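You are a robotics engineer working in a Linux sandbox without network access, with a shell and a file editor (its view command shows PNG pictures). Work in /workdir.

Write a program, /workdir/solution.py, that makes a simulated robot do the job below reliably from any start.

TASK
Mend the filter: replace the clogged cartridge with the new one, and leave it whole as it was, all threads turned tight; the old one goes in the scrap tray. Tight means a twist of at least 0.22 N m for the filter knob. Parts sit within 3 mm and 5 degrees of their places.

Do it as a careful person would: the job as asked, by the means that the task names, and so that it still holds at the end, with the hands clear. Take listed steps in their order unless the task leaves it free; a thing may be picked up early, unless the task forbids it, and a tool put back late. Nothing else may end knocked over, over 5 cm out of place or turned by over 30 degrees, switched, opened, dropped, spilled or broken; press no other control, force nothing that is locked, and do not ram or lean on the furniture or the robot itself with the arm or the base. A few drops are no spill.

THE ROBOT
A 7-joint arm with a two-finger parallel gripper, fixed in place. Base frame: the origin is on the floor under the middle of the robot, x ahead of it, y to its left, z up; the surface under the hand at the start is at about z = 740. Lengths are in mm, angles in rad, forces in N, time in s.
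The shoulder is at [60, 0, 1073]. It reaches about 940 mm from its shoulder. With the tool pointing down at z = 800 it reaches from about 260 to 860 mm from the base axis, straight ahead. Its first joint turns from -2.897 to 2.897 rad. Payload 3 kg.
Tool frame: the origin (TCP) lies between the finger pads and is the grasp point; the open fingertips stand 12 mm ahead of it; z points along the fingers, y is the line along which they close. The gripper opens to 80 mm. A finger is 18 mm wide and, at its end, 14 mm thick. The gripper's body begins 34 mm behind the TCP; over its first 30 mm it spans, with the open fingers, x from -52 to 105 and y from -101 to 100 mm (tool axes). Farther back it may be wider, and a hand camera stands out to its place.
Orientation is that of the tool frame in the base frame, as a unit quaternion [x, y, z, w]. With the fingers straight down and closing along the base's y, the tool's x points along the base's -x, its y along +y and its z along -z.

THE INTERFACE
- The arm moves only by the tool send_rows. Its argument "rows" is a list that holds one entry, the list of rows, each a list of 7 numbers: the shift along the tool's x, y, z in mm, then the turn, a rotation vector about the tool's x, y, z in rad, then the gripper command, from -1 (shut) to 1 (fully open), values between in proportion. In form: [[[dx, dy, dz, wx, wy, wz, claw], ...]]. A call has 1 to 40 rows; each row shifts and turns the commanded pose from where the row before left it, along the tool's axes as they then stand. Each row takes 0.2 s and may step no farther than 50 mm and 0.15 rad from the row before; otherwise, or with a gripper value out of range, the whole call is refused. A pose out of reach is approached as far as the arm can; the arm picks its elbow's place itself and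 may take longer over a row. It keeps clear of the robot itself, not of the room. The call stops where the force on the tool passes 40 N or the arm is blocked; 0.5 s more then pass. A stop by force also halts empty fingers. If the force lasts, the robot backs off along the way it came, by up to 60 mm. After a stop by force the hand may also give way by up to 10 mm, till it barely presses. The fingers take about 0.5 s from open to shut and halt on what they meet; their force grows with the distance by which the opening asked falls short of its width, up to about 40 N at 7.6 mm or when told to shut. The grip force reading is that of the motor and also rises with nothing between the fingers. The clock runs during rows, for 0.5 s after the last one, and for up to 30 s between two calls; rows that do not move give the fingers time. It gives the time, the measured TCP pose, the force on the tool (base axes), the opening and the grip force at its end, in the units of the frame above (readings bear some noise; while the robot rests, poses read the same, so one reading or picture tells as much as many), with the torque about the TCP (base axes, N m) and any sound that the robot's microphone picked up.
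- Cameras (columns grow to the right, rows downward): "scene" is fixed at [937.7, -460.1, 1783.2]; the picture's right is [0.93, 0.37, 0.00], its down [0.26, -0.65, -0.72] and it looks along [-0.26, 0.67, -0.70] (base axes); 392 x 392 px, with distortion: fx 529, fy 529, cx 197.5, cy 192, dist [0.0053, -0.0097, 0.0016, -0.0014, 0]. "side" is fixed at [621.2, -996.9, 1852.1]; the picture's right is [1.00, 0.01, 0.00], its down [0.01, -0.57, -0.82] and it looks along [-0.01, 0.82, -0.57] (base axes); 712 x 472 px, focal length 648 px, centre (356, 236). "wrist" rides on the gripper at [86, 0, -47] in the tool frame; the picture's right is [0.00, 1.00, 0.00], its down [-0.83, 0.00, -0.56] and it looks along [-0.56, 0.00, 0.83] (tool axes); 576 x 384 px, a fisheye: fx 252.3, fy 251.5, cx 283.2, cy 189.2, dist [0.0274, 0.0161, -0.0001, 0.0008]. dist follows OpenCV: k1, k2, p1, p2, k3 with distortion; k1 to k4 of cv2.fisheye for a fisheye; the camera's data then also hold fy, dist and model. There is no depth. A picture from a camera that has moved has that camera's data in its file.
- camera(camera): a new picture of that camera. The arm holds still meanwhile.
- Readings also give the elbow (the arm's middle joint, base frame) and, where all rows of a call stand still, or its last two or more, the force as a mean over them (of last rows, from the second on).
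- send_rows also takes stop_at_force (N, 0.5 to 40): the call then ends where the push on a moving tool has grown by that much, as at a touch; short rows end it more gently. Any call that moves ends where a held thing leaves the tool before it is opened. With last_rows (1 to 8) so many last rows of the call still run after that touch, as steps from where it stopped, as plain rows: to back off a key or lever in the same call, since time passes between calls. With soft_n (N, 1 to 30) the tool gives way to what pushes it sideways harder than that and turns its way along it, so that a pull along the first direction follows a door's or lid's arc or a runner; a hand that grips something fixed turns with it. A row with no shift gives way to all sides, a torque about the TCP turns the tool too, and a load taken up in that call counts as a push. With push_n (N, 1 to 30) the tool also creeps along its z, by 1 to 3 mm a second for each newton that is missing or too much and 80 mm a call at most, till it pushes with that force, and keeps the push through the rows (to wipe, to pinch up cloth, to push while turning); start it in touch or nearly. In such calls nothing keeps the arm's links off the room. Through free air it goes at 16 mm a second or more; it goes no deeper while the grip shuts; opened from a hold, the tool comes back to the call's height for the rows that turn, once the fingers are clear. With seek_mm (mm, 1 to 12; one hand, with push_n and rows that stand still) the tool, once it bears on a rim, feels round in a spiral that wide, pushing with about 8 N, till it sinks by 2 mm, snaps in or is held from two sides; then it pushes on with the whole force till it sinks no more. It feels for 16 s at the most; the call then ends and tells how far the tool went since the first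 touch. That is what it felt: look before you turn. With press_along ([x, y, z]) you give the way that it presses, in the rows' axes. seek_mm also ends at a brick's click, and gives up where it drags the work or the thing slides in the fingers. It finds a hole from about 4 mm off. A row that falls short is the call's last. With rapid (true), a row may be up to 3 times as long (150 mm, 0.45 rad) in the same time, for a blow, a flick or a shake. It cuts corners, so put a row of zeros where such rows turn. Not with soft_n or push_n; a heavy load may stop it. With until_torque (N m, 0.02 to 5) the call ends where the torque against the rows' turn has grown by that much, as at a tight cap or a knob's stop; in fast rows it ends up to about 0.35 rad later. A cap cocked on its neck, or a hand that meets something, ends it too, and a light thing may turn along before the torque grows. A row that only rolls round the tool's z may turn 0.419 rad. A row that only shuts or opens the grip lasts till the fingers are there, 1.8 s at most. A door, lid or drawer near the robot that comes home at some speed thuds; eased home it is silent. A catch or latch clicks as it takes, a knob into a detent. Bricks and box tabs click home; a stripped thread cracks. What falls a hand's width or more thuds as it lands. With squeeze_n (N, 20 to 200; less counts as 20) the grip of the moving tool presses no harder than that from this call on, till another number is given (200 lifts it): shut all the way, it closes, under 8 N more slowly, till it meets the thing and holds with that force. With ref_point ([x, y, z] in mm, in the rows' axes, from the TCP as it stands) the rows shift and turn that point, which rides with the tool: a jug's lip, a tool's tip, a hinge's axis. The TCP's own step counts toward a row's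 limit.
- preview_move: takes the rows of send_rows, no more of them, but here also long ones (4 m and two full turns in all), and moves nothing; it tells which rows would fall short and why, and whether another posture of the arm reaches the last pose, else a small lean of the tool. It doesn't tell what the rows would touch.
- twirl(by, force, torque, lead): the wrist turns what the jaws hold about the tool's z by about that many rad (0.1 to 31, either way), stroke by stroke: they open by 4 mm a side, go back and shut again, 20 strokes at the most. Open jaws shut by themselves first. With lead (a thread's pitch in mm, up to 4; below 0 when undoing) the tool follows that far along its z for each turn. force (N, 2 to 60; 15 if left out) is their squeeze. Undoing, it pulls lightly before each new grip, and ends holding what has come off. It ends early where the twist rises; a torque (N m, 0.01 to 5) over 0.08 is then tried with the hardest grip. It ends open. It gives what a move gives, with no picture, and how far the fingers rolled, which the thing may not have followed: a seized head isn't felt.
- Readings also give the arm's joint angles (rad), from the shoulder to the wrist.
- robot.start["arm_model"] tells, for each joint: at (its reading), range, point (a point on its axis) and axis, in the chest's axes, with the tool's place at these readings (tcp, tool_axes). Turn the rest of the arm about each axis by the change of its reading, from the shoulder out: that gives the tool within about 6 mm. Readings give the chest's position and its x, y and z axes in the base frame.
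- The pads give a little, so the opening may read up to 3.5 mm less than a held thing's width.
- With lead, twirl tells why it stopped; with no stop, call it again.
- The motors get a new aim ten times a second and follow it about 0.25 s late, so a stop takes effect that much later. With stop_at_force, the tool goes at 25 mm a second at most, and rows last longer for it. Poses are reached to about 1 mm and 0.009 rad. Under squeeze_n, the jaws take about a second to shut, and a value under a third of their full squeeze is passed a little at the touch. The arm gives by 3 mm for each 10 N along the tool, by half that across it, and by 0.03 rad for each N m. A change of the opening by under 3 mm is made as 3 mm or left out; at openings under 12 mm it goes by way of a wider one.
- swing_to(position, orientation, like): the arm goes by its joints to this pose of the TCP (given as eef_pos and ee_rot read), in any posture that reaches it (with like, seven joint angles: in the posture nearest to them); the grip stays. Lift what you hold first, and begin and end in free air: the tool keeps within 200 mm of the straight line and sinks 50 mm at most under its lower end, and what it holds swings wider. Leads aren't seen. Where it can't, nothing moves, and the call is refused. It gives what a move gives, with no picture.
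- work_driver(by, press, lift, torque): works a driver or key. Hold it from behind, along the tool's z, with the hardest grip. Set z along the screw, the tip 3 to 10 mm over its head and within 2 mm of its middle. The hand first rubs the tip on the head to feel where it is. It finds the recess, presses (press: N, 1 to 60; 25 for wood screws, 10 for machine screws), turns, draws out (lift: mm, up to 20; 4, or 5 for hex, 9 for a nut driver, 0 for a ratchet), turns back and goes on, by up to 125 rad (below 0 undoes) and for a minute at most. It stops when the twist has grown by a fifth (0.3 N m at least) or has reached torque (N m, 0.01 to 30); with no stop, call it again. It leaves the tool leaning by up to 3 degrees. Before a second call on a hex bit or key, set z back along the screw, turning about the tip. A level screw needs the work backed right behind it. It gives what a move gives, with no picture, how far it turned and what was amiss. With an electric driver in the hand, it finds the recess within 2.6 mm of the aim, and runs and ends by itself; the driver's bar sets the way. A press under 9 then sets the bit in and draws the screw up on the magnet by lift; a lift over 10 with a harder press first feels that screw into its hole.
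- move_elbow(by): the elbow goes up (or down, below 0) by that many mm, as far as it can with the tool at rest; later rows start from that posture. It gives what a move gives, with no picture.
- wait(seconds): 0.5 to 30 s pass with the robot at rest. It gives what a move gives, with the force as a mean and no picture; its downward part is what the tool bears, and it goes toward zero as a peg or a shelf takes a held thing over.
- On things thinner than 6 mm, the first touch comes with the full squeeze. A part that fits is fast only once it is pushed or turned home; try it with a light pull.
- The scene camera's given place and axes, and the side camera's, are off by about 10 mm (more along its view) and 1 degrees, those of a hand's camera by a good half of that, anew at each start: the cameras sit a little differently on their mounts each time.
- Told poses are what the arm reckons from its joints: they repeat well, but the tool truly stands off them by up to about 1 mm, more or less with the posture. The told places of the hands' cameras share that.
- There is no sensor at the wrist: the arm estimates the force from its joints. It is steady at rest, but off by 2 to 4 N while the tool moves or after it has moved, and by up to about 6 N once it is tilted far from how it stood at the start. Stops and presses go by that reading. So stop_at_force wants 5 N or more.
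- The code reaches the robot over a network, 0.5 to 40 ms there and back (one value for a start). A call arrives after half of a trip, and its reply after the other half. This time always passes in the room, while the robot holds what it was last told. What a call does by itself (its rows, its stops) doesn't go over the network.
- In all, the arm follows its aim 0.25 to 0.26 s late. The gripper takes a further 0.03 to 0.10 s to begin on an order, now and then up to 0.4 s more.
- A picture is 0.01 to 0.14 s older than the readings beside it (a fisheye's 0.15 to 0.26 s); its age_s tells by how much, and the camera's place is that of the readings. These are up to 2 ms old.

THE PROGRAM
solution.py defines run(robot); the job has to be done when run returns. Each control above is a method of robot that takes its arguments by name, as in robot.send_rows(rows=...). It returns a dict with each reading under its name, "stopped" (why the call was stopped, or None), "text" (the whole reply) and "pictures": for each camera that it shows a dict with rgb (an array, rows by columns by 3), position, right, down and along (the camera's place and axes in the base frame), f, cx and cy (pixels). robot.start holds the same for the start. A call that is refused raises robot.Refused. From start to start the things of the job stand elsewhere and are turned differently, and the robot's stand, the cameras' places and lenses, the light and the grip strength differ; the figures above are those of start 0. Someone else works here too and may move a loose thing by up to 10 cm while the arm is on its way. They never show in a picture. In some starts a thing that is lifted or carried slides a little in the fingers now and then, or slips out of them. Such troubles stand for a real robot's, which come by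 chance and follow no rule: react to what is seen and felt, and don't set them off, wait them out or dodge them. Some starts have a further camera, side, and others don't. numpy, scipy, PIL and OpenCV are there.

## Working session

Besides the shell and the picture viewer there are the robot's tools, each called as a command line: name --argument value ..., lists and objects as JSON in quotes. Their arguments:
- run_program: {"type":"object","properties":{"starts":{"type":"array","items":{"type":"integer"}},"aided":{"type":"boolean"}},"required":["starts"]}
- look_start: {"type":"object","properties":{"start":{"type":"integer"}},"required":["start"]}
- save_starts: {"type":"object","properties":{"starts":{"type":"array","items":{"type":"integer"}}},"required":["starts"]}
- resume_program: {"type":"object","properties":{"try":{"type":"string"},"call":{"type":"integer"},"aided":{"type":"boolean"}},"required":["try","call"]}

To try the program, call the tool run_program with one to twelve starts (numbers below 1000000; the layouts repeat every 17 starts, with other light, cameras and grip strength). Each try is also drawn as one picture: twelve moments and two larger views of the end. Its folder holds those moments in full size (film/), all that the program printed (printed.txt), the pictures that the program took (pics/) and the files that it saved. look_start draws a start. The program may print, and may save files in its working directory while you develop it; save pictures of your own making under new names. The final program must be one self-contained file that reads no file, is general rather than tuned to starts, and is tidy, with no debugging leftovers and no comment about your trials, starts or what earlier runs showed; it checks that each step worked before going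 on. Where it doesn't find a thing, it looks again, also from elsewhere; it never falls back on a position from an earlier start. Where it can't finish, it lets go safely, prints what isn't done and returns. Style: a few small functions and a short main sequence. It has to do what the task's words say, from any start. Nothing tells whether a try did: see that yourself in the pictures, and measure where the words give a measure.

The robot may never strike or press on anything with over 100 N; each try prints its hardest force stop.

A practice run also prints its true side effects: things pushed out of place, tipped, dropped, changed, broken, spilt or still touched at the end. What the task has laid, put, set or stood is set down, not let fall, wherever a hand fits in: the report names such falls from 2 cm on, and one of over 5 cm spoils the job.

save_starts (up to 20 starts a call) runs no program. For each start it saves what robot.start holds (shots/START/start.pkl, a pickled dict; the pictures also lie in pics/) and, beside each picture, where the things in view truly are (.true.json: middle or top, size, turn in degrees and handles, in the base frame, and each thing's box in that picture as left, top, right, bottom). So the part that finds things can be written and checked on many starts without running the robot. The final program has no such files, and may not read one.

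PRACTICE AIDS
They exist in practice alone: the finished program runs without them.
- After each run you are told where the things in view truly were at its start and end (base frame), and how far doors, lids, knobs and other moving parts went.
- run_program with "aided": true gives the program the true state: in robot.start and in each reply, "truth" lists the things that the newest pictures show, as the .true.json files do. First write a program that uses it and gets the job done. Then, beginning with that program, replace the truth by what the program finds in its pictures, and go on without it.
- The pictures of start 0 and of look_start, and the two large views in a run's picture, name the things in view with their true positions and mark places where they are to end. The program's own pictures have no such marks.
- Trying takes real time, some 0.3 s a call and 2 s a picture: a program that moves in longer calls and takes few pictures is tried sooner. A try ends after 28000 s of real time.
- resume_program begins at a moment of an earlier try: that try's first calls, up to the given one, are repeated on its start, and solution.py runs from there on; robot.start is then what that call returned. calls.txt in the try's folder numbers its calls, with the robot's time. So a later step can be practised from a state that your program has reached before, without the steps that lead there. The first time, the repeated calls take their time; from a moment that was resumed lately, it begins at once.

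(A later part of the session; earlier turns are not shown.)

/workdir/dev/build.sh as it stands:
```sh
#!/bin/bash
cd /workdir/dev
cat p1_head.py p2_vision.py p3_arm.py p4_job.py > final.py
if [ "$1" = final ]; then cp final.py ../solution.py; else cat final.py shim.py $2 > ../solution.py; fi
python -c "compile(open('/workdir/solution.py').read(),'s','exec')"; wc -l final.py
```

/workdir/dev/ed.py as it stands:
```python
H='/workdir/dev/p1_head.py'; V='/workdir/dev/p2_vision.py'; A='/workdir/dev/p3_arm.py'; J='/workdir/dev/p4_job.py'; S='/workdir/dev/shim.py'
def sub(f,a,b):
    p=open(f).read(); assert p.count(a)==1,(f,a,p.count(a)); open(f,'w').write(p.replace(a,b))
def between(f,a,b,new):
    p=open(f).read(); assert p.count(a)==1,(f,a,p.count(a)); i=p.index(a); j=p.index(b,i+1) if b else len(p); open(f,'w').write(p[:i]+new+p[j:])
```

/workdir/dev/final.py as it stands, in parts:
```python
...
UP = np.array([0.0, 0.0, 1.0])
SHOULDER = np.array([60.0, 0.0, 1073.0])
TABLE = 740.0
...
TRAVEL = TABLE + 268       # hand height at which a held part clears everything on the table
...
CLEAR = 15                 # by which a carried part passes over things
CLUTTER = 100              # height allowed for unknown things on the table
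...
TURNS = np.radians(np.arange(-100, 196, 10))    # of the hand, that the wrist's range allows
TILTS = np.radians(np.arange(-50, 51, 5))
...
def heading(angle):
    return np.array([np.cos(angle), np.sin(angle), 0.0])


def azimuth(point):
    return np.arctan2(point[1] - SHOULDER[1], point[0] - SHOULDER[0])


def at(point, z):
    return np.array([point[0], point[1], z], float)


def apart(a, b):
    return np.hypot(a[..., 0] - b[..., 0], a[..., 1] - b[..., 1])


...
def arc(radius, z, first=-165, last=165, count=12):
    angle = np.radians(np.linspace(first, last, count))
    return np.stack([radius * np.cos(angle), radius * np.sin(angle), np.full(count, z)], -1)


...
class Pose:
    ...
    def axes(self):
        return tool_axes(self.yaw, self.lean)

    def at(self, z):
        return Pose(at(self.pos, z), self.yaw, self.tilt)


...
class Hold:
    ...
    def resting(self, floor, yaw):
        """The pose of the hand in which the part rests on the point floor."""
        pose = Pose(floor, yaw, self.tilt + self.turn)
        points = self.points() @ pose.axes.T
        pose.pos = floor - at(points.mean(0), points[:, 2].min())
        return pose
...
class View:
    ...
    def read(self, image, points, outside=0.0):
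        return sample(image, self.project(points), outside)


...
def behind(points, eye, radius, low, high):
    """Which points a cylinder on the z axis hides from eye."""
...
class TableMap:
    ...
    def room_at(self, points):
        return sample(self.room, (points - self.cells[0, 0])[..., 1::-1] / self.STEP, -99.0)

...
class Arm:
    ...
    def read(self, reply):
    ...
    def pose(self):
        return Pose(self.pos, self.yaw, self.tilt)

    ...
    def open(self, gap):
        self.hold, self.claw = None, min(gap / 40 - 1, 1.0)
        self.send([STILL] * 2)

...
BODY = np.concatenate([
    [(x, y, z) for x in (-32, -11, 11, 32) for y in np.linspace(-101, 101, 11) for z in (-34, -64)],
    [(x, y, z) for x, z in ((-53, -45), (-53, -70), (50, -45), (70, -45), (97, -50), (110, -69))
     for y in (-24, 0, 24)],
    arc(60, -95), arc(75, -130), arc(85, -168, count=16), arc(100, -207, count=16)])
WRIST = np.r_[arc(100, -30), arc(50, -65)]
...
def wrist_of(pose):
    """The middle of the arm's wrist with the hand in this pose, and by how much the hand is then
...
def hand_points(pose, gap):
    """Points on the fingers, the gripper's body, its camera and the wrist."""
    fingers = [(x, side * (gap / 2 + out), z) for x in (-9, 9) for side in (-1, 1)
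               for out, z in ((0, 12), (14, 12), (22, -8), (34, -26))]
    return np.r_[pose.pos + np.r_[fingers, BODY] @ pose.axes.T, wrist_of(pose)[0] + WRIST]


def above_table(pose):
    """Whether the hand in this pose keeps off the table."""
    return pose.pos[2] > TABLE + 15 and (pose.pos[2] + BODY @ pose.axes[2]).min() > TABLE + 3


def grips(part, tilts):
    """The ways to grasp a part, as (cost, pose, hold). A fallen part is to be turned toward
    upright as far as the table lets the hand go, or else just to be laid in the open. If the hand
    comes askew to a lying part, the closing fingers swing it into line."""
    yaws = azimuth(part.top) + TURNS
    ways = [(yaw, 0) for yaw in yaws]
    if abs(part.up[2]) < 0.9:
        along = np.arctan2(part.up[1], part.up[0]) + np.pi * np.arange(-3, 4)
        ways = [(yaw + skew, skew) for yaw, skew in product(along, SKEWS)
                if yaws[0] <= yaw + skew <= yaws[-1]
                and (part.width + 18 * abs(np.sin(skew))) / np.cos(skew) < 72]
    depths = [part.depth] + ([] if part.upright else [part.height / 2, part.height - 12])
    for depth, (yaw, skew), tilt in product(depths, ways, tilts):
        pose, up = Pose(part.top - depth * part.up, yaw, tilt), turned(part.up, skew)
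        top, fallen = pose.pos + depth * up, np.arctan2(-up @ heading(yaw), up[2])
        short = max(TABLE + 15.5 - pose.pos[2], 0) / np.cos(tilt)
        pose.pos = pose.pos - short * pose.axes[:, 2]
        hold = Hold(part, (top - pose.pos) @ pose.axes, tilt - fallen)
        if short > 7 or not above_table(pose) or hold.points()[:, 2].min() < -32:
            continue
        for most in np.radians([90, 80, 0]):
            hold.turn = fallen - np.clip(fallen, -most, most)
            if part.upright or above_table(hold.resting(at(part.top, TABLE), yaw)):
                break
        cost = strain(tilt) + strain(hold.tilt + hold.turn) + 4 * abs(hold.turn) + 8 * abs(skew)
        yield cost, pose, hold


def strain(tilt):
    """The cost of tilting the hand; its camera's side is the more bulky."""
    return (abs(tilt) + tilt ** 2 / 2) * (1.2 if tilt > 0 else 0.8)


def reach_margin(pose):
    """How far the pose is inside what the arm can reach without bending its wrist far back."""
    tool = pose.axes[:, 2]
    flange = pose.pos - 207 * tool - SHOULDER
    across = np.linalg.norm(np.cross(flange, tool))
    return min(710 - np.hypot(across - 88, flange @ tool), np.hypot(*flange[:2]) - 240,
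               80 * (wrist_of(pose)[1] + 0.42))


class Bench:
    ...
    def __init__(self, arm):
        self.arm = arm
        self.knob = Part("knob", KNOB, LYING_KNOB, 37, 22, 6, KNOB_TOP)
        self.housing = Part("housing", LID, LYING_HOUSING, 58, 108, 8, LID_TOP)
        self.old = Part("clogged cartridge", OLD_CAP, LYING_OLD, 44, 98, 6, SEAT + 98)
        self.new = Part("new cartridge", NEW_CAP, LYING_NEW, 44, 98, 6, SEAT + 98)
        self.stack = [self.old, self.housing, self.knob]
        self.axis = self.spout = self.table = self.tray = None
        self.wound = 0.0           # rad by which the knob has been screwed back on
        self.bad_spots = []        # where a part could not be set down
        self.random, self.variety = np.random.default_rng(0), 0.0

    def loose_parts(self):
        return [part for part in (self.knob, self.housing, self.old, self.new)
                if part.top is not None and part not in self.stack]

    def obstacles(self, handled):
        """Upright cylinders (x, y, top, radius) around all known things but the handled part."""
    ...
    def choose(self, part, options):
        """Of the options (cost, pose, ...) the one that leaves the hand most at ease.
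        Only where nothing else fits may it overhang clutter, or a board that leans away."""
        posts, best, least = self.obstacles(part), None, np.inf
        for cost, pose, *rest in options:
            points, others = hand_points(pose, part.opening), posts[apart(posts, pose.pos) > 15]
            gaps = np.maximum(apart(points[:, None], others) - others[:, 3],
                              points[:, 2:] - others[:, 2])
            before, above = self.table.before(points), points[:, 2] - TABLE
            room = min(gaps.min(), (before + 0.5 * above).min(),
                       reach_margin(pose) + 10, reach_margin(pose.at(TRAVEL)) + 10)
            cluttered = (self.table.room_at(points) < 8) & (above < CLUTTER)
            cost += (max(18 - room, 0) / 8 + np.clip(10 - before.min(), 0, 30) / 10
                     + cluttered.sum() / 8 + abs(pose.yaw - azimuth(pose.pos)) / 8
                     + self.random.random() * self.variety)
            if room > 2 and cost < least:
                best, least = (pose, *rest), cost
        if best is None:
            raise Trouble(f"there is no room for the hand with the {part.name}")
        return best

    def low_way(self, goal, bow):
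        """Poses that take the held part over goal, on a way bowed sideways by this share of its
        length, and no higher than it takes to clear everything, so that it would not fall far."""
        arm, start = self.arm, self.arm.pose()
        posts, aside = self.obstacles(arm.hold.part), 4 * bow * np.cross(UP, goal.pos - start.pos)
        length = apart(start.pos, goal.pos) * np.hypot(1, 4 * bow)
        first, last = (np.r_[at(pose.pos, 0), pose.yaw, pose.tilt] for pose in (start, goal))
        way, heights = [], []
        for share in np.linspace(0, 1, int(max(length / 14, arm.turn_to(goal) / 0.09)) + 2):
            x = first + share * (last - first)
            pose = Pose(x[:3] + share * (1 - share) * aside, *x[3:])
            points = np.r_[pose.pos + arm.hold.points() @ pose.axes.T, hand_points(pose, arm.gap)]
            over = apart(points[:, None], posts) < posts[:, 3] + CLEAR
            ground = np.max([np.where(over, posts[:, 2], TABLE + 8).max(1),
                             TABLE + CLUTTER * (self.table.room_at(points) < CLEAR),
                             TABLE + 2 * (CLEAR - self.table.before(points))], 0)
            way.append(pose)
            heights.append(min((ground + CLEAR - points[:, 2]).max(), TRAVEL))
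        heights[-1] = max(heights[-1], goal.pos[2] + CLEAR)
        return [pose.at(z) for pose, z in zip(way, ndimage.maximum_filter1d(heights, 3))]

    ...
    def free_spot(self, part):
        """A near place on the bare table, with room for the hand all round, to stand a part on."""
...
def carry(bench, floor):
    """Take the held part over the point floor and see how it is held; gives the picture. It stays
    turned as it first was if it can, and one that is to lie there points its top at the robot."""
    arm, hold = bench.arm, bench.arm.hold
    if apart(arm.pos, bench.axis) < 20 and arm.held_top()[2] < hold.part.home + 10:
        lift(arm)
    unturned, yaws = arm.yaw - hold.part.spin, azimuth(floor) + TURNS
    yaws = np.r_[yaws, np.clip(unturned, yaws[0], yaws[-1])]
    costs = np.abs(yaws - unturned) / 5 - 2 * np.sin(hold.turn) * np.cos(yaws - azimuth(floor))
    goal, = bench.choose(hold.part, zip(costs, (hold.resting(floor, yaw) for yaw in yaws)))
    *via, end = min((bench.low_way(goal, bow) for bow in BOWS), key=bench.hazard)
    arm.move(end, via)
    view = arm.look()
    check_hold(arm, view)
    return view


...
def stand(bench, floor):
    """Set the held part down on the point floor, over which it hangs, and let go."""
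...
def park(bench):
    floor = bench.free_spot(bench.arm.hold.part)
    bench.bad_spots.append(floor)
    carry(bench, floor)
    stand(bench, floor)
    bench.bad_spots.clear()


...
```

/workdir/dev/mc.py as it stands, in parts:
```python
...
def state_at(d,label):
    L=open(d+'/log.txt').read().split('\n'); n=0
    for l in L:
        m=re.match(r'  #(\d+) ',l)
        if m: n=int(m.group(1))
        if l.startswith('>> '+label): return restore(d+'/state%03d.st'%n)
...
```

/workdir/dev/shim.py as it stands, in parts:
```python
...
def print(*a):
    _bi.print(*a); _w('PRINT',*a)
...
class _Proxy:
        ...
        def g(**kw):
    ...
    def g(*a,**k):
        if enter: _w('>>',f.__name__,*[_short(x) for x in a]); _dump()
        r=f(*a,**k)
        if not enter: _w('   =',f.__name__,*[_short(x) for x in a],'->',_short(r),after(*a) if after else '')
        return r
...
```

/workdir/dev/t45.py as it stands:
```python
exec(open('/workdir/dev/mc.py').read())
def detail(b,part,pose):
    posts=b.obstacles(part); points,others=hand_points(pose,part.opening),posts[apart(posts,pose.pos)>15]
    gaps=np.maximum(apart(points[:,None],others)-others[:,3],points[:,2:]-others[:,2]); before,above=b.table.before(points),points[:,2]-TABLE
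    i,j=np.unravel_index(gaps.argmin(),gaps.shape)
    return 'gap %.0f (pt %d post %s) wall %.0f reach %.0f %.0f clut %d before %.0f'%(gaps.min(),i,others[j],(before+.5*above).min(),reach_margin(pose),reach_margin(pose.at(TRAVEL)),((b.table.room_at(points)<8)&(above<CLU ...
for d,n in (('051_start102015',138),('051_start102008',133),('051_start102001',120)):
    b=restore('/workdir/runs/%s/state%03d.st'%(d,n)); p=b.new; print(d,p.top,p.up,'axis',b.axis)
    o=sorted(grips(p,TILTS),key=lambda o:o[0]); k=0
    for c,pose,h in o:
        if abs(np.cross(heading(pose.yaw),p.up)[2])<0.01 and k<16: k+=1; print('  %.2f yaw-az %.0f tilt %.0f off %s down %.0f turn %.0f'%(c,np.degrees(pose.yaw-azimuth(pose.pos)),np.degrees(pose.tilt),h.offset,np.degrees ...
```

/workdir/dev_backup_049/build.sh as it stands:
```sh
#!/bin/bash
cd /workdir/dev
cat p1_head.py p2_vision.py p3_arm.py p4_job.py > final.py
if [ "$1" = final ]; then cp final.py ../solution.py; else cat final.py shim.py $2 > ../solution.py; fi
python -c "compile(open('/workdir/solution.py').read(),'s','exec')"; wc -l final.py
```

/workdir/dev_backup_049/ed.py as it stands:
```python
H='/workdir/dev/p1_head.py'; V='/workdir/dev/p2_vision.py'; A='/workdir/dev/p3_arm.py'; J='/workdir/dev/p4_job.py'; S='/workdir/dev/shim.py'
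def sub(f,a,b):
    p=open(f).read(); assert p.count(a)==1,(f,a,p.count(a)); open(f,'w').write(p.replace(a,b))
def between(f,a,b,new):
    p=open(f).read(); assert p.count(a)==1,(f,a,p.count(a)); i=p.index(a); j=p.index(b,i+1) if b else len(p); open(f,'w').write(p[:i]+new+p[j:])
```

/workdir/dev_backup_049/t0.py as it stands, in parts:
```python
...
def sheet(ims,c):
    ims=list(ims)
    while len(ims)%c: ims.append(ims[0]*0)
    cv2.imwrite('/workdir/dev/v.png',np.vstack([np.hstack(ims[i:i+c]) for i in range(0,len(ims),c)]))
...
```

run_program --starts '[15]' --aided true

```text
start 15: the program ran to its end; ended at 797 s after 279 calls; force stops 0; side effects: none; picture: runs/056_start15/film.png
truly, at the start (base frame, mm): cartridge middle [870.0, 131.0, 789.0], turned 92.0 degrees; clear filter housing middle [774.0, 230.0, 818.0], turned -45.0 degrees; filter knob middle [774.0, 230.0, 883.0], turned -45.0 degrees; clogged cartridge middle [774.0, 230.0, 813.0], turned -45.0 degrees; scrap tray top [556.0, 360.0, 744.0], turned -51.0 degrees
truly, at the end (base frame, mm): cartridge middle [870.0, 131.0, 789.0], turned 92.0 degrees; clear filter housing middle [774.0, 230.0, 818.0], turned -45.0 degrees; filter knob middle [774.0, 230.0, 883.0], turned -45.0 degrees; clogged cartridge middle [774.0, 230.0, 813.0], turned -45.0 degrees; scrap tray top [556.0, 360.0, 744.0], turned -51.0 degrees
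.8 
1387.9 1387.9 [-0.1  0.   0.1] 0.8 
1377.9 1377.9 [ 0.  -0.1  0. ] 0.7 
1393.0 1393.0 [0. 0. 0.] 0.8 
1400.1 1400.1 [ 0.  -0.1 -0.1] 0.8 
1400.0 1400.0 [0. 0. 0.] 0.8 
1399.9 1399.9 [0.  0.  0.1] 0.8 
1394.8 1394.8 [ 0.  -0.1  0. ] 0.8 
1393.0 1393.0 [ 0.  -0.1  0. ] 0.8 
1399.0 1399.0 [ 0.   0.  -0.1] 0.9 
1353.0 1354.1 [-0.1 -0.3  0.3] 0.8 
1385.8 1385.8 [0.  0.  0.1] 0.8 
1399.1 1399.1 [ 0.  -0.1  0. ] 0.8 
1395.9 1395.9 [ 0.   0.1 -0.1] 0.8 
1392.0 1397.1 [-0.1  0.1 -0.1] 1.3 
1371.1 1371.1 [0.  0.1 0. ] 0.8 
1394.8 1394.8 [0. 0. 0.] 0.8 
1396.9 1396.9 [ 0.  -0.1  0. ] 0.8 
1393.0 1393.0 [0.  0.  0.1] 0.9 
1275.9 1275.9 [0.1 0.  0. ] 0.8 
1390.0 1390.0 [0. 0. 0.] 0.8 
1395.9 1395.9 [ 0.1 -0.1  0.1] 0.8 
1343.1 1389.0 [-0.6  0.6  0.1] 1.4 
1396.0 1396.0 [-0.1  0.  -0.2] 0.8 
1398.1 1398.1 [0.  0.  0.1] 0.8 
1341.1 1341.1 [0. 0. 0.] 0.8 
1366.8 1372.0 [-0.4 -0.2 -0.3] 1.1 
1353.0 1353.0 [0.1 0.1 0. ] 0.9 
1364.1 1364.1 [0. 0. 0.] 0.8 
1393.1 1397.9 [-0.2  0.2  0. ] 1.2 
1397.9 1397.9 [0. 0. 0.] 0.8 
1387.0 1391.1 [ 0.3  0.  -0.1] 1.2 
1381.1 1397.0 [ 0.1  0.  -0.4] 1.3 
1321.0 1320.9 [0.1 0.  0. ] 0.9 
1399.0 1399.0 [0. 0. 0.] 0.8 
1394.0 1394.0 [0. 0. 0.] 0.8 
1390.0 1390.0 [0. 0. 0.] 0.8 
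1378.1 1378.1 [0.1 0.  0.1] 0.8 
1385.0 1385.0 [ 0.   0.  -0.1] 0.8 
1379.0 1378.8 [0.1 0.  0.1] 0.8 
1391.0 1391.0 [ 0.   0.  -0.1] 0.8 
1380.9 1396.1 [0.  0.1 0. ] 1.4 
1392.1 1392.1 [-0.1  0.1  0. ] 0.8 
1391.9 1391.9 [0.  0.  0.1] 0.8 
1394.8 1394.8 [ 0.   0.  -0.1] 0.8 
1384.9 1384.9 [0. 0. 0.] 0.8 
1395.0 1395.0 [0. 0. 0.] 0.8 
1391.8 1391.8 [0. 0. 0.] 0.9 
1361.0 1361.0 [0. 0. 0.] 0.8 
1398.0 1398.0 [0. 0. 0.] 0.8 
1363.9 1363.9 [0.  0.  0.1] 0.8 
1367.0 1367.0 [0. 0. 0.] 0.8 
1391.0 1391.0 [0.  0.1 0. ] 0.8 
1349.0 1349.0 [0.  0.  0.1] 0.8 
1398.0 1398.0 [ 0.   0.  -0.1] 0.9 
1398.9 1398.9 [0. 0. 0.] 0.8 
1243.9 1245.1 [0.1 0.  0. ] 0.8 
1396.9 1396.9 [ 0.  -0.1 -0.1] 0.8 
1392.1 1392.1 [0. 0. 0.] 0.8 
1348.9 1354.0 [-0.2  0.1  0.1] 1.4 
1398.9 1398.9 [0. 0. 0.] 0.8 
1399.1 1399.1 [0.1 0.  0. ] 0.8 
1396.1 1396.1 [ 0.  -0.1  0. ] 0.9 
1369.8 1369.8 [0. 0. 0.] 0.8 
1388.1 1388.1 [0. 0. 0.] 0.8 
1398.1 1398.1 [ 0.  -0.1  0. ] 0.8 
1355.7 1382.9 [0.1 0.  0. ] 1.2 
1392.0 1392.0 [0.  0.  0.1] 0.9 
1382.9 1382.9 [0.  0.1 0.1] 0.8 
1394.0 1394.0 [ 0.  -0.1  0. ] 0.8 
1361.8 1361.8 [ 0.  -0.1  0. ] 0.8 
1347.0 1347.0 [0. 0. 0.] 0.8 
1395.8 1395.8 [0.1 0.1 0. ] 0.8 
1383.0 1383.0 [-0.1  0.   0.1] 0.8 
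1398.0 1398.0 [0. 0. 0.] 0.8 
1323.0 1389.0 [0.2 0.1 0.4] 1.6
```

```bash
cd /workdir/dev; cat ../runs/056_start15/printed.txt | cut -c1-170 | head -50; sed -i 's/055_start15/056_start15/' t46.py; python t46.py | awk 'NR%3==0' ; python t46.py | tail -1
```

```text
1353.0 1353.0 [0.  0.  0.1] 0.8 
1390.9 1390.9 [0.1 0.  0. ] 0.9 
1392.9 1392.9 [0. 0. 0.] 0.8 
1362.1 1362.1 [0.  0.  0.1] 0.8 
1393.0 1393.0 [0. 0. 0.] 0.8 
1356.9 1356.9 [ 0.2 -0.1 -0.2] 0.8 
1398.9 1398.9 [0. 0. 0.] 0.8 
1391.0 1391.0 [0. 0. 0.] 0.9 
1394.2 1394.2 [0. 0. 0.] 0.8 
1384.0 1391.0 [-0.1  0.  -0.1] 1.0 
1394.9 1394.9 [ 0.   0.  -0.1] 0.8 
1383.9 1383.9 [0.  0.  0.1] 0.8 
1379.2 1379.2 [0. 0. 0.] 0.8 
1343.9 1349.9 [ 0.2 -0.1  0.2] 1.2 
1312.8 1312.8 [-0.1  0.   0.1] 0.8 
1387.9 1387.9 [-0.1  0.   0.1] 0.8 
1377.9 1377.9 [ 0.  -0.1  0. ] 0.7 
1393.0 1393.0 [0. 0. 0.] 0.8 
1400.1 1400.1 [ 0.  -0.1 -0.1] 0.8 
1400.0 1400.0 [0. 0. 0.] 0.8 
1399.9 1399.9 [0.  0.  0.1] 0.8 
1394.8 1394.8 [ 0.  -0.1  0. ] 0.8 
1393.0 1393.0 [ 0.  -0.1  0. ] 0.8 
1399.0 1399.0 [ 0.   0.  -0.1] 0.9 
1353.0 1354.1 [-0.1 -0.3  0.3] 0.8 
1385.8 1385.8 [0.  0.  0.1] 0.8 
1399.1 1399.1 [ 0.  -0.1  0. ] 0.8 
1395.9 1395.9 [ 0.   0.1 -0.1] 0.8 
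1392.0 1397.1 [-0.1  0.1 -0.1] 1.3 
1371.1 1371.1 [0.  0.1 0. ] 0.8 
1394.8 1394.8 [0. 0. 0.] 0.8 
1396.9 1396.9 [ 0.  -0.1  0. ] 0.8 
1393.0 1393.0 [0.  0.  0.1] 0.9 
1275.9 1275.9 [0.1 0.  0. ] 0.8 
1390.0 1390.0 [0. 0. 0.] 0.8 
1395.9 1395.9 [ 0.1 -0.1  0.1] 0.8 
1343.1 1389.0 [-0.6  0.6  0.1] 1.4 
1396.0 1396.0 [-0.1  0.  -0.2] 0.8 
1398.1 1398.1 [0.  0.  0.1] 0.8 
1341.1 1341.1 [0. 0. 0.] 0.8 
1366.8 1372.0 [-0.4 -0.2 -0.3] 1.1 
1353.0 1353.0 [0.1 0.1 0. ] 0.9 
1364.1 1364.1 [0. 0. 0.] 0.8 
1393.1 1397.9 [-0.2  0.2  0. ] 1.2 
1397.9 1397.9 [0. 0. 0.] 0.8 
1387.0 1391.1 [ 0.3  0.  -0.1] 1.2 
1381.1 1397.0 [ 0.1  0.  -0.4] 1.3 
1321.0 1320.9 [0.1 0.  0. ] 0.9 
1399.0 1399.0 [0. 0. 0.] 0.8 
1394.0 1394.0 [0. 0. 0.] 0.8 
yaw-az  150 tilt  42 bend 1.76 q6 1.74 q5 0.23 elbow z 1393 [ 8. 10.  3.  4.  3.  4. -1. -3.  2.]
yaw-az   40 tilt -59 bend 2.05 q6 2.03 q5 -0.48 elbow z 1357 [11. 16.  7. 10.  7. 10. -8. 12.  4.]
yaw-az    0 tilt  57 bend -0.43 q6 -0.43 q5 0.04 elbow z 1394 [ 4.  6.  3.  4.  4.  5. -3. -4.  1.]
yaw-az  100 tilt  50 bend 1.49 q6 1.53 q5 0.79 elbow z 1385 [ 5.  7.  1.  0.  1.  0. -0. -1.  1.]
yaw-az  150 tilt  38 bend 1.91 q6 1.91 q5 0.31 elbow z 1314 [ 5.  6.  3.  5.  3.  5.  1. -2.  2.]
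yaw-az  160 tilt -39 bend 0.16 q6 0.27 q5 -0.78 elbow z 1393 [58. 80.  6.  8. 21. 29. -2.  4.  7.]
yaw-az  131 tilt  27 bend 1.43 q6 1.43 q5 0.30 elbow z 1400 [1. 3. 3. 3. 3. 3. 1. 1. 1.]
yaw-az  130 tilt -49 bend 0.31 q6 0.74 q5 -1.15 elbow z 1399 [ 74. 103.  18.  25.   1.   2.  -1. -46.  12.]
yaw-az  -60 tilt -23 bend 1.32 q6 1.33 q5 0.34 elbow z 1399 [ 7. 10.  1.  1.  1.  1.  0. -0.  0.]
yaw-az  100 tilt  35 bend 1.33 q6 1.36 q5 0.57 elbow z 1371 [ 9. 12.  3.  4.  3.  4.  0. -3.  2.]
yaw-az  -60 tilt  50 bend 0.51 q6 0.89 q5 -1.06 elbow z 1393 [ 62.  86.  18.  25.   5.   6.   5. -47.  10.]
yaw-az  180 tilt -51 bend -0.26 q6 -0.26 q5 0.28 elbow z 1396 [ 23.  31.  21.  29.  22.  30. -18. -19.   4.]
yaw-az  180 tilt -53 bend -0.35 q6 -0.35 q5 -0.25 elbow z 1398 [19. 26. 18. 25. 18. 25. 12. 12.  4.]
yaw-az  100 tilt  34 bend 1.35 q6 1.46 q5 0.71 elbow z 1353 [16. 22.  6.  8.  6.  8. -1. -4.  6.]
yaw-az  110 tilt -56 bend 0.84 q6 1.15 q5 -1.08 elbow z 1398 [ 43.  61.  13.  17.   8.  10.   8. -45.   8.]
yaw-az   10 tilt -38 bend 1.93 q6 1.93 q5 -0.08 elbow z 1320 [3. 4. 1. 1. 1. 1. 0. 2. 0.]
yaw-az  -80 tilt  31 bend 1.01 q6 1.10 q5 -0.62 elbow z 1390 [ 23.  32.   4.   7.   4.   7.   3. -14.   3.]
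yaw-az   -0 tilt  42 bend 0.03 q6 0.05 q5 -0.55 elbow z 1379 [34. 48. 34. 47. 34. 47. 17. 17.  2.]
yaw-az  120 tilt -41 bend 0.71 q6 0.91 q5 -0.87 elbow z 1392 [ 42.  59.  15.  20.  10.  14.   8. -27.   8.]
yaw-az  -60 tilt -44 bend 1.64 q6 1.63 q5 0.53 elbow z 1385 [3. 4. 0. 1. 0. 1. 1. 0. 1.]
yaw-az  -50 tilt -35 bend 1.64 q6 1.61 q5 0.31 elbow z 1361 [ 8. 11.  6.  7.  6.  7. -1. -1.  4.]
yaw-az  -20 tilt -59 bend 2.07 q6 2.04 q5 0.19 elbow z 1368 [14. 20.  5.  6.  5.  6. -3. -9.  2.]
yaw-az  190 tilt -25 bend 0.47 q6 0.50 q5 0.37 elbow z 1398 [ 23.  33.   8.  12.  12.  17.  -7. -13.   3.]
yaw-az  160 tilt -21 bend 0.59 q6 0.59 q5 -0.03 elbow z 1397 [ 2.  3. 15. 22. 14. 20. -3. -0.  6.]
yaw-az   40 tilt  40 bend 0.32 q6 0.54 q5 0.92 elbow z 1399 [ 60.  84.  23.  32.   2.   2.  -1. -51.  10.]
yaw-az   50 tilt -58 bend 1.96 q6 1.94 q5 -0.58 elbow z 1370 [10. 14.  8. 11.  8. 11. -8. 11.  5.]
yaw-az  -80 tilt  22 bend 1.03 q6 1.00 q5 -0.19 elbow z 1383 [ 3.  4. 21. 30. 21. 30.  9.  1. 13.]
yaw-az  110 tilt  53 bend 1.68 q6 1.63 q5 0.65 elbow z 1395 [ 6. 10.  1.  2.  1.  2. -1. -2.  2.]
yaw-az  170 tilt -56 bend -0.40 q6 0.06 q5 -2.30 elbow z 1396 [157. 219. 126. 176. 142. 198. -97. -83.  23.]
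yaw-az  -70 tilt  53 bend 0.96 q6 1.08 q5 -0.90 elbow z 1389 [ 29.  39.  15.  22.  13.  19.  14. -28.  12.]
yaw-az   39 tilt -74 bend 2.32 q6 2.14 q5 -0.49 elbow z 1070 [31. 43.  5.  7.  5.  7. -6. 37.  5.]
[10.5 14.1  6.8  9.   5.2  7.1  2.7  4.7  4. ] [58.4 81.6 21.8 30.2 19.6 27.4 12.6 36.6 12.1]
```

```bash
cd /workdir/dev; mkdir -p ../dev_backup_051 && cp p?_*.py final.py ../dev_backup_051/; python - <<'E'
from ed import *
between(A,'''    arc(60, -95), arc(75, -130), arc(85''','def above_table','''    arc(60, -95), arc(75, -130)])
WRIST = np.array([(170, 0, 0, 0, 58), (245, 0, 0, 0, 60), (207, 88, -5, 0, 62),
                  (207, 88, 85, 0, 62), (207, 88, 80, 90, 55), (207, 88, 30, 180, 62)])
UPPER_ARM, FOREARM = 327, 393


def forearm_of(pose):
    """The direction of the forearm with the hand in this pose and the elbow up, and by how much
    the hand is then bent down from it."""
    tool = pose.axes[:, 2]
    flange = pose.pos - 207 * tool
    ahead = heading(azimuth(flange))
    slope = np.arctan2(-tool[2], tool @ ahead)
    wrist = flange - 88 * (np.sin(slope) * ahead + np.cos(slope) * UP)
    far, low = apart(wrist, SHOULDER), SHOULDER[2] - wrist[2]
    span = np.hypot(far, low)
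    corner = np.arccos(min((FOREARM ** 2 - UPPER_ARM ** 2 + span ** 2) / (2 * FOREARM * span), 1))
    dip = np.arctan2(low, far) + corner + 0.21
    return np.cos(dip) * ahead - np.sin(dip) * UP, slope - dip


def hand_balls(pose, gap, *held):
    """Centres and radii of balls that cover the hand, the wrist, and the held points. A row of
    WRIST leads up the tool, over to the wrist's hinge, along that, up the forearm, and to a radius."""
    tool, forearm = pose.axes[:, 2], forearm_of(pose)[0]
    hinge, left = np.cross(forearm, tool), heading(azimuth(pose.pos) + np.pi / 2)
    over = np.cross(hinge + left * max(0.6 - hinge @ left, 0), tool)
    over /= np.linalg.norm(over)
    fingers = [(x, side * (gap / 2 + out), z) for x in (-9, 9) for side in (-1, 1)
               for out, z in ((0, 12), (14, 12), (22, -8), (34, -26))]
    points = np.concatenate([fingers, BODY, *held]) @ pose.axes.T
    balls = WRIST[:, :4] @ [-tool, over, np.cross(tool, over), -forearm]
    return pose.pos + np.r_[points, balls], np.r_[np.zeros(len(points)), WRIST[:, 4]]


''')
sub(A,"80 * (wrist_of(pose)[1] + 0.42))","80 * (forearm_of(pose)[1] + 0.42))")
sub(A,'''            points, others = hand_points(pose, part.opening), posts[apart(posts, pose.pos) > 15]
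            gaps = np.maximum(apart(points[:, None], others) - others[:, 3],
                              points[:, 2:] - others[:, 2])
            before, above = self.table.before(points), points[:, 2] - TABLE
''','''            points, radii = hand_balls(pose, part.opening)
            others = posts[apart(posts, pose.pos) > 15]
            gaps = np.hypot((apart(points[:, None], others) - others[:, 3]).clip(0),
                            (points[:, 2:] - others[:, 2]).clip(0)) - radii[:, None]
            before, above = self.table.before(points) - radii, points[:, 2] - radii - TABLE
''')
sub(A,'''            cluttered = (self.table.room_at(points) < 8) & (above < CLUTTER)
''','''            cluttered = (self.table.room_at(points) < radii + 8) & (above < CLUTTER)
''')
sub(A,"cluttered.sum() / 8 +","cluttered @ (1 + radii / 4) / 8 +")
sub(A,'''            points = np.r_[pose.pos + arm.hold.points() @ pose.axes.T, hand_points(pose, arm.gap)]
            over = apart(points[:, None], posts) < posts[:, 3] + CLEAR
            ground = np.max([np.where(over, posts[:, 2], TABLE + 8).max(1),
                             TABLE + CLUTTER * (self.table.room_at(points) < CLEAR),
                             TABLE + 2 * (CLEAR - self.table.before(points))], 0)
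            way.append(pose)
            heights.append(min((ground + CLEAR - points[:, 2]).max(), TRAVEL))
''','''            points, radii = hand_balls(pose, arm.gap, arm.hold.points())
            clear = radii + CLEAR
            over = apart(points[:, None], posts) < posts[:, 3] + clear[:, None]
            ground = np.max([np.where(over, posts[:, 2], TABLE + 8).max(1),
                             TABLE + CLUTTER * (self.table.room_at(points) < clear),
                             TABLE + 2 * (clear - self.table.before(points))], 0)
            way.append(pose)
            heights.append(min((ground + clear - points[:, 2]).max(), TRAVEL))
''')
sub(A,'''            if part.upright or above_table(hold.resting(at(part.top, TABLE), yaw)):
                break
        cost = strain(tilt) + strain(hold.tilt + hold.turn) + 4 * abs(hold.turn) + 8 * abs(skew)
''','''            rest = hold.resting(at(part.top, TABLE), yaw)
            if part.upright or abs(rest.tilt) < MOST_TILT and above_table(rest):
                break
        cost = strain(tilt) + strain(rest.tilt) + 4 * abs(hold.turn) + 8 * abs(skew)
''')
sub(H,"SKEWS =","MOST_TILT = np.radians(62)                      # beyond which the wrist hangs too low\nSKEWS =")
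E
./build.sh dev
cat > t47.py <<'E'
exec(open('/workdir/dev/mc.py').read())
import collections
class FA: pass
def goal_of(b,hold,floor,yaw0):
    unturned,yaws=yaw0,azimuth(floor)+TURNS
    yaws=np.r_[yaws,np.clip(unturned,yaws[0],yaws[-1])]
    costs=np.abs(yaws-unturned)/5+LAY(hold,yaws-azimuth(floor))
    return b.choose(hold.part,zip(costs,(hold.resting(floor,y) for y in yaws)))[0]
LAY=eval(sys.argv[1]) if len(sys.argv)>1 else (lambda h,a:-2*np.sin(h.turn)*np.cos(a))
def clut(b,p,pose):
    pts,r=hand_balls(pose,p.opening); c=(b.table.room_at(pts)<r+8)&(pts[:,2]-r-TABLE<CLUTTER); return int(c[r>0].sum())
def chain(b,p):
    s=''; b.arm=FA()
    for k in range(4):
        try: pose,hold=b.choose(p,grips(p,TILTS))
        except Trouble: return s+'G!'
        b.arm.pos=pose.pos; b.bad_spots=[]; s+='c' if clut(b,p,pose) else ''
        for _ in range(4):
            floor=b.free_spot(p); b.bad_spots.append(floor)
            try: g=goal_of(b,hold,floor,pose.yaw); break
            except Trouble: s+='x'
        else: return s+'S!'
        s+='c' if clut(b,p,g) else ''
        if abs(hold.turn)<0.5: return s+'U'
        s+='L'; f=g.tilt-hold.tilt; p.up=np.cos(f)*UP-np.sin(f)*heading(g.yaw); p.top=g.pos+g.axes@hold.offset
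    return s+'!'
def job(a):
    d,label,name=a; b=state_at(d,label); p=getattr(b,name); rng=np.random.default_rng(int(d.split('start')[1])); out=[]
    if name=='old': b.stack=[]; A,B=b.axis,b.tray.mean(0)
    else: A,B=p.top.copy(),b.axis
    while len(out)<N:
        m=at(A+(B-A)*rng.random()+rng.normal(0,45,3),TABLE+p.width/2); u=heading(rng.uniform(0,6.283))
        line=m+np.linspace(-.5,.5,9)[:,None]*p.height*u
        if apart(line,b.axis).min()<62+p.width/2-3 or b.table.before(line).min()<p.width/2-8 or apart(line,b.tray.mean(0)).min()<85: continue
        if any(apart(line,o.top).min()<(o.width+p.width)/2 for o in b.loose_parts() if o is not p): continue
        p.top,p.up=m+u*p.height/2,u
        out.append(chain(b,p))
    return out
N=4
if __name__=='__main__':
  ds=sorted(glob.glob('/workdir/runs/050*')+glob.glob('/workdir/runs/051*'))
  for label,name in (('put_on . new','new'),('put_on . housing','housing'),('scrap . clog','old')):
    dd=[d for d in ds if '>> '+label in open(d+'/log.txt').read()]
    with Pool(4) as P: R=sum(P.map(job,[(d,label,name) for d in dd]),[])
    print(name,len(R),collections.Counter(R).most_common(),flush=True)
E
time python t47.py
```

```text
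1413 final.py
new 96 [('G!', 28), ('U', 25), ('LU', 23), ('LLLL!', 15), ('LLU', 3), ('xU', 1), ('xLU', 1)]
housing 96 [('U', 62), ('LU', 29), ('G!', 5)]
old 96 [('U', 55), ('LU', 27), ('LLU', 7), ('LLLL!', 7)]
real	2m21.064s
user	4m30.328s
sys	0m3.702s
```

```bash
cd /workdir/dev; cat > t48.py <<'E'
import sys; mode=sys.argv.pop(1)
exec(open('/workdir/dev/t47.py').read().split("if __name__=='__main__':\n  ds")[0])
if mode=='old':
    src=open('/workdir/dev_backup_051/p3_arm.py').read(); exec(src)
def chain(b,p):
    try: pose,hold=b.choose(p,grips(p,TILTS)); return 'ok'
    except Trouble: return 'G!'
ds=sorted(glob.glob('/workdir/runs/050*')+glob.glob('/workdir/runs/051*'))
for label,name in (('put_on . new','new'),('put_on . housing','housing')):
    with Pool(4) as P: R=sum(P.map(job,[(d,label,name) for d in ds]),[])
    print(name,len(R),collections.Counter(R).most_common(),flush=True)
E
python t48.py old; nproc
```

```text
new 96 [('ok', 69), ('G!', 27)]
housing 96 [('ok', 91), ('G!', 5)]
2
```

```bash
cd /workdir/dev; cat > t49.py <<'E'
import sys
exec(open('/workdir/dev/t47.py').read().split("if __name__=='__main__':\n  ds")[0])
# for each state and part: which laying directions at the free spot allow standing up next time
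def job(a):
    d,label,name=a; b=state_at(d,label); p=getattr(b,name); b.arm=FA(); out=[]
    if name=='old': b.stack=[]; b.arm.pos=(b.axis+b.tray.mean(0))/2
    else: b.arm.pos=(p.top+b.axis)/2
    floor=b.free_spot(p); row=[]
    for a in np.radians(np.arange(-120,121,20)):
        u=-heading(azimuth(floor)+a); p.top,p.up=at(floor,TABLE+p.width/2)+u*p.height/2,u
        try: pose,hold=b.choose(p,grips(p,TILTS)); row.append('%3.0f'%np.degrees(pose.tilt) if abs(hold.turn)<.5 else '  L')
        except Trouble: row.append('  !')
    return '%s %-7s r%.0f wall-az %4.0f '%(d[-6:],name,apart(floor,SHOULDER),np.degrees(np.arctan2(b.table.behind[1],b.table.behind[0])-azimuth(floor)))+' '.join(row)
ds=sorted(glob.glob('/workdir/runs/050*')+glob.glob('/workdir/runs/051*'))[:17]
print(' '*31+' '.join('%3d'%a for a in np.arange(-120,121,20)))
for label,name in (('put_on . new','new'),('scrap . clog','old'),('put_on . housing','housing')):
    with Pool(2) as P: print('\n'.join(P.map(job,[(d,label,name) for d in ds])),flush=True)
E
time python t49.py
```

```text
                               -120 -100 -80 -60 -40 -20   0  20  40  60  80 100 120
rt5001 new     r624 wall-az   20 -20 -20 -20  20  20  20  20  20  20  20  20 -20 -20
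rt5011 new     r689 wall-az   38 -20 -20 -20  20  20 -20  20  20  30  30  30  30  30
art606 new     r623 wall-az   31 -20 -20 -20 -20 -20 -20  20  20  30  30  30  30  30
t70001 new     r575 wall-az   20 -20 -20   L  20  20  20  20  20  30  30  30  30 -30
t70005 new     r740 wall-az   42   L   L   L   L   L   L   L   L  30  30 -35  30  20
t81005 new     r737 wall-az   31   L   L   L   L   L   L   L   L   L   L   L   L   L
t81009 new     r556 wall-az   35   L -40  20  20  20  20  20  20  20  20 -25  30 -50
t81011 new     r681 wall-az   40 -20 -20 -20  20  20  20  20  30  30   L   L   L   L
art909 new     r737 wall-az   53   L   L   L   L   L   L   L  20  20  20 -25 -20   L
t92001 new     r705 wall-az   43 -20 -20 -20 -20  20  20  20  30  30  30  30  30  20
t92002 new     r737 wall-az   49   L   L   L   L   L   L   L  30  20  20 -30 -25 -20
t92003 new     r727 wall-az   41 -20   L   L   L   L   L   L   L  30  30  30  30  20
102000 new     r719 wall-az   44   L   L   L   L   L   L   L  30  30  30 -30 -30  20
102001 new     r482 wall-az   14   L   L   L   L   L  20 -20  20  20  20 -20  30  30
102002 new     r644 wall-az   26 -20 -25  20  20  20 -20 -20  20  20  20  20 -20 -20
102003 new     r611 wall-az   22 -30 -20 -20  20  20  20  20  20  20  20  20 -20 -20
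102004 new     r528 wall-az   32   L   L   L   L   L   L -20  20  20  20  20  30  20
rt5001 old     r621 wall-az   21 -20 -20 -20  20  20  20  20  20  20  20  20 -20 -20
rt5011 old     r698 wall-az   -4 -20 -20 -20 -20  20  20  20  20  20  20 -20 -20  20
art606 old     r499 wall-az   -9 -20 -35  30  30  20 -20 -20  20  20  20 -25  20  20
t70001 old     r529 wall-az   26   L   L -45  20  20  20  20  20  30  30  30  30 -45
t70005 old     r718 wall-az   11 -20 -30  20 -20  20  20  20  20  20  20   L   L -20
t81005 old     r511 wall-az   20 -20 -20  20  20  20  20  20  20  20  20  20  20  20
t81009 old     r552 wall-az   34   L -50  20  20  20  20  20  20  20  20  30  30 -50
t81011 old     r534 wall-az   20 -30 -20  20  20   L   L   L   L   L  20  20 -20 -20
art909 old     r738 wall-az   53   L   L   L   L   L   L   L  20  20  20 -20 -20   L
t92001 old     r662 wall-az   44 -20 -20 -20  20  20  20  20  20  30  30  30  30  30
t92002 old     r738 wall-az   49   L   L   L   L   L   L   L  25  20  20 -25 -20 -20
t92003 old     r717 wall-az   11 -20 -30  20  20  20  20  20  20  20  20   L   L -20
102000 old     r723 wall-az   44   L   L   L   L   L   L   L  30  30  30 -30 -30  20
102001 old     r446 wall-az  -30 -20 -20 -20 -20 -20   L   L   L  20  20  20  20  20
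102002 old     r649 wall-az   26 -20 -25  20  20 -20  20  20  20  20  20  20   L  20
102003 old     r611 wall-az   22 -20 -20 -20  20  20  20  20  20  20  20  20 -20 -20
102004 old     r527 wall-az   33   L   L   L   L   L   L  20  20  20  20  20  30  20
rt5001 housing r650 wall-az   45 -20 -20 -20  20  20  20  30  30  30  30  30  30 -45
rt5011 housing r681 wall-az   37 -20 -20  20  20  20  20  30  30  30  30  30  30  30
art606 housing r483 wall-az   22 -20 -20 -30  30  20  20 -20  20  20  30  30 -50 -50
t70001 housing r432 wall-az   -3 -25 -30  30  30  20 -20 -20  20  20  30 -30  20  20
t70005 housing r635 wall-az   35 -20 -20  20  20  20  20  30  30  30  30  30  30 -50
t81005 housing r713 wall-az   33 -20 -20 -20  20  20  20  20  30  30  30  30  30  20
t81009 housing r693 wall-az   33 -20 -20  20  20  30  20  30  30  30  30  30  30  20
t81011 housing r725 wall-az   40 -20 -20 -20 -20  20  20  30  30  30  30  30  30  20
art909 housing r714 wall-az   42 -20 -20  20  20  20  20  30  30  30  30  30  30  20
t92001 housing r524 wall-az   24 -30 -25 -25  20  20  20  20  20  30  30 -30  20  20
t92002 housing r681 wall-az   39 -20 -20  20  20  20  20  30  30  30  30  30  30  30
t92003 housing r627 wall-az   35 -20 -20  20  20  20  20  20  30  30  30  30  30 -50
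102000 housing r640 wall-az   33 -20 -20  20  20  20  20  30  30  30  30  30  30 -50
102001 housing r522 wall-az   -1 -20 -20  20  20  20  20  20  20  30  30  30 -35 -30
102002 housing r665 wall-az   53 -20   L -20  20  20  20  30  30  30  30  30  30  30
102003 housing r726 wall-az   46 -20 -20   L  20  20  20  30  30  30  30  30  30  20
102004 housing r540 wall-az   18 -20 -40 -50  30  20  20  20  20  30  30  30  20  30
real	2m39.064s
user	4m58.037s
sys	0m1.145s
```

```bash
cd /workdir/dev; python - <<'E'
from ed import *
sub(J,'''    turned as it first was if it can, and one that is to lie there points its top at the robot."""''','''    turned as it first was if it can; if it is to lie there, its top points away from the boards."""''')
sub(J,'''    costs = np.abs(yaws - unturned) / 5 - 2 * np.sin(hold.turn) * np.cos(yaws - azimuth(floor))
''','''    facing = np.array([heading(yaw) @ bench.table.behind for yaw in yaws])
    costs = np.abs(yaws - unturned) / 5 - 2 * np.sin(hold.turn) * facing
''')
sub(J,'''    floor = bench.free_spot(bench.arm.hold.part)
    bench.bad_spots.append(floor)
    carry(bench, floor)
    stand(bench, floor)
    bench.bad_spots.clear()
''','''    """Set the held part down on the table, at a spot where that has not yet been in vain."""
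    part = bench.arm.hold.part
    floor = bench.free_spot(part)
    bench.bad_spots.append(floor)
    carry(bench, floor)
    stand(bench, floor)
    if part.upright:
        bench.bad_spots.clear()
''')
sub(A,"# where a part could not be set down","# where a part could not be stood up")
s=open('t47.py').read()
s=s.replace("LAY(hold,yaws-azimuth(floor))","-2*np.sin(hold.turn)*np.array([heading(y)@b.table.behind for y in yaws])").replace("b.arm.pos=pose.pos; b.bad_spots=[];","b.arm.pos=pose.pos;").replace("s=''; b.arm=FA()","s=''; b.arm=FA(); b.bad_spots=[]")
open('t47.py','w').write(s)
E
./build.sh dev; time python t47.py
```

```text
1417 final.py
new 96 [('G!', 28), ('LU', 27), ('U', 25), ('LLU', 12), ('LLLU', 2), ('xU', 1), ('xLU', 1)]
housing 96 [('U', 62), ('LU', 29), ('G!', 5)]
old 96 [('U', 55), ('LU', 33), ('LLLL!', 6), ('LLU', 2)]
real	2m1.338s
user	3m51.964s
sys	0m3.181s
```

```bash
cd /workdir/dev; cat > t50.py <<'E'
import sys
exec(open('/workdir/dev/t47.py').read().split("if __name__=='__main__':\n  ds")[0])
exec(open('/workdir/dev/t45.py').read().split('\n',1)[1].split('for d,n in')[0].replace("points,others=hand_points(pose,part.opening),","points,r=hand_balls(pose,part.opening); others=").replace("points[:,2:]-others[:,2]);","points[:,2:]-others[:,2])-r[:,None];"))
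for d,name,label in (('050_start81011','old','scrap . clog'),('050_start81005','new','put_on . new')):
    b=state_at('/workdir/runs/'+d,label); p=getattr(b,name); b.arm=FA()
    if name=='old': b.stack=[]; b.arm.pos=(b.axis+b.tray.mean(0))/2
    else: b.arm.pos=(p.top+b.axis)/2
    im=cv2.cvtColor(np.clip(b.table.room*2+60,0,255).astype(np.uint8),cv2.COLOR_GRAY2BGR); im=cv2.resize(im,None,fx=4,fy=4)
    px=lambda q:tuple(int(x) for x in (q[:2]-b.table.cells[0,0,:2])[::-1])
    for q in b.obstacles(p): cv2.circle(im,px(q),int(q[3]),(0,0,255),1)
    cv2.circle(im,px(SHOULDER),20,(0,255,0),-1)
    for k in range(4):
        floor=b.free_spot(p); b.bad_spots.append(floor); u=-b.table.behind; p.top,p.up=at(floor,TABLE+p.width/2)+u*p.height/2,u
        cv2.line(im,px(p.top),px(p.top-98*u),(255,0,0),5); print(d,floor,'r',apart(floor,SHOULDER))
        for c,pose,h in sorted(grips(p,TILTS),key=lambda o:o[0]):
            if abs(np.cross(heading(pose.yaw),p.up)[2])<0.01 and abs(h.turn)<.5 and abs(abs(np.degrees(pose.tilt))-25)<6: print('  %.2f yaw-az %.0f tilt %.0f'%(c,np.degrees(pose.yaw-azimuth(pose.pos)),np.degrees(pose.tilt)),detail(b,p,pose))
        b.arm.pos=floor
    globals().setdefault('ims',[]).append(im)
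sheet(ims,2)
E
python t50.py
```

```text
050_start81011 [546.6 221.3 740. ] r 534.4993213027445
  2.07 yaw-az 22 tilt 30 gap 33 (pt 38 post [626.2 140.5 767.5  18.5]) wall 397 reach -6 49 clut 40 before 379
  2.47 yaw-az 22 tilt 20 gap 30 (pt 38 post [626.2 140.5 767.5  18.5]) wall 397 reach 15 69 clut 31 before 368
  2.47 yaw-az 22 tilt 25 gap 30 (pt 38 post [626.2 140.5 767.5  18.5]) wall 397 reach 5 59 clut 36 before 373
050_start81011 [526.6 249.3 740. ] r 528.9629594537072
  2.07 yaw-az 18 tilt 30 gap 40 (pt 16 post [626.2 140.5 767.5  18.5]) wall 391 reach -9 47 clut 48 before 374
  2.47 yaw-az 18 tilt 20 gap 37 (pt 16 post [626.2 140.5 767.5  18.5]) wall 391 reach 13 67 clut 39 before 363
  2.47 yaw-az 18 tilt 25 gap 39 (pt 16 post [626.2 140.5 767.5  18.5]) wall 391 reach 2 57 clut 42 before 368
050_start81011 [630.6  29.3 740. ] r 571.303382818113
  2.07 yaw-az 45 tilt 30 gap 87 (pt 16 post [795.1 -66.8 848.3  29. ]) wall 472 reach 19 65 clut 53 before 455
  2.47 yaw-az 45 tilt 20 gap 81 (pt 34 post [626.2 140.5 767.5  18.5]) wall 472 reach 33 80 clut 39 before 444
  2.47 yaw-az 45 tilt 25 gap 85 (pt 16 post [795.1 -66.8 848.3  29. ]) wall 472 reach 26 73 clut 39 before 449
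050_start81011 [650.6   1.3 740. ] r 590.5550501168284
  2.07 yaw-az 48 tilt 30 gap 71 (pt 16 post [795.1 -66.8 848.3  29. ]) wall 478 reach 25 69 clut 53 before 460
  2.47 yaw-az 48 tilt 20 gap 64 (pt 16 post [795.1 -66.8 848.3  29. ]) wall 478 reach 38 82 clut 38 before 449
  2.47 yaw-az 48 tilt 25 gap 67 (pt 16 post [795.1 -66.8 848.3  29. ]) wall 478 reach 32 76 clut 49 before 455
050_start81005 [779.5 161.8 740. ] r 737.4821578508104
  2.07 yaw-az 33 tilt 30 gap -19 (pt 126 post [721.2  52.4 848.7  29. ]) wall 276 reach 36 69 clut 0 before 259
  2.47 yaw-az 33 tilt 20 gap -14 (pt 113 post [721.2  52.4 848.7  29. ]) wall 276 reach 54 87 clut 0 before 248
  2.47 yaw-az 33 tilt 25 gap -18 (pt 126 post [721.2  52.4 848.7  29. ]) wall 276 reach 45 78 clut 0 before 253
050_start81005 [527.5 209.8 740. ] r 512.4347085864151
  2.07 yaw-az 22 tilt 30 gap 47 (pt 16 post [630.9 149.3 762.7  18.5]) wall 424 reach -10 49 clut 30 before 406
  2.47 yaw-az 22 tilt 20 gap 42 (pt 16 post [630.9 149.3 762.7  18.5]) wall 424 reach 12 68 clut 22 before 395
  2.47 yaw-az 22 tilt 25 gap 44 (pt 16 post [630.9 149.3 762.7  18.5]) wall 424 reach 1 59 clut 25 before 400
050_start81005 [563.5 237.8 740. ] r 556.8481551758236
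  2.07 yaw-az 20 tilt 30 gap 32 (pt 3 post [630.9 149.3 762.7  18.5]) wall 378 reach -3 49 clut 7 before 361
  2.47 yaw-az 20 tilt 20 gap 29 (pt 3 post [630.9 149.3 762.7  18.5]) wall 378 reach 18 69 clut 5 before 350
  2.47 yaw-az 20 tilt 25 gap 30 (pt 3 post [630.9 149.3 762.7  18.5]) wall 378 reach 8 59 clut 5 before 355
050_start81005 [527.5 169.8 740. ] r 497.3971196885425
  2.07 yaw-az 26 tilt 30 gap 74 (pt 18 post [630.9 149.3 762.7  18.5]) wall 451 reach -9 51 clut 44 before 434
  2.47 yaw-az 26 tilt 20 gap 66 (pt 18 post [630.9 149.3 762.7  18.5]) wall 452 reach 11 70 clut 36 before 423
  2.47 yaw-az 26 tilt 25 gap 70 (pt 18 post [630.9 149.3 762.7  18.5]) wall 451 reach 1 61 clut 40 before 428
```

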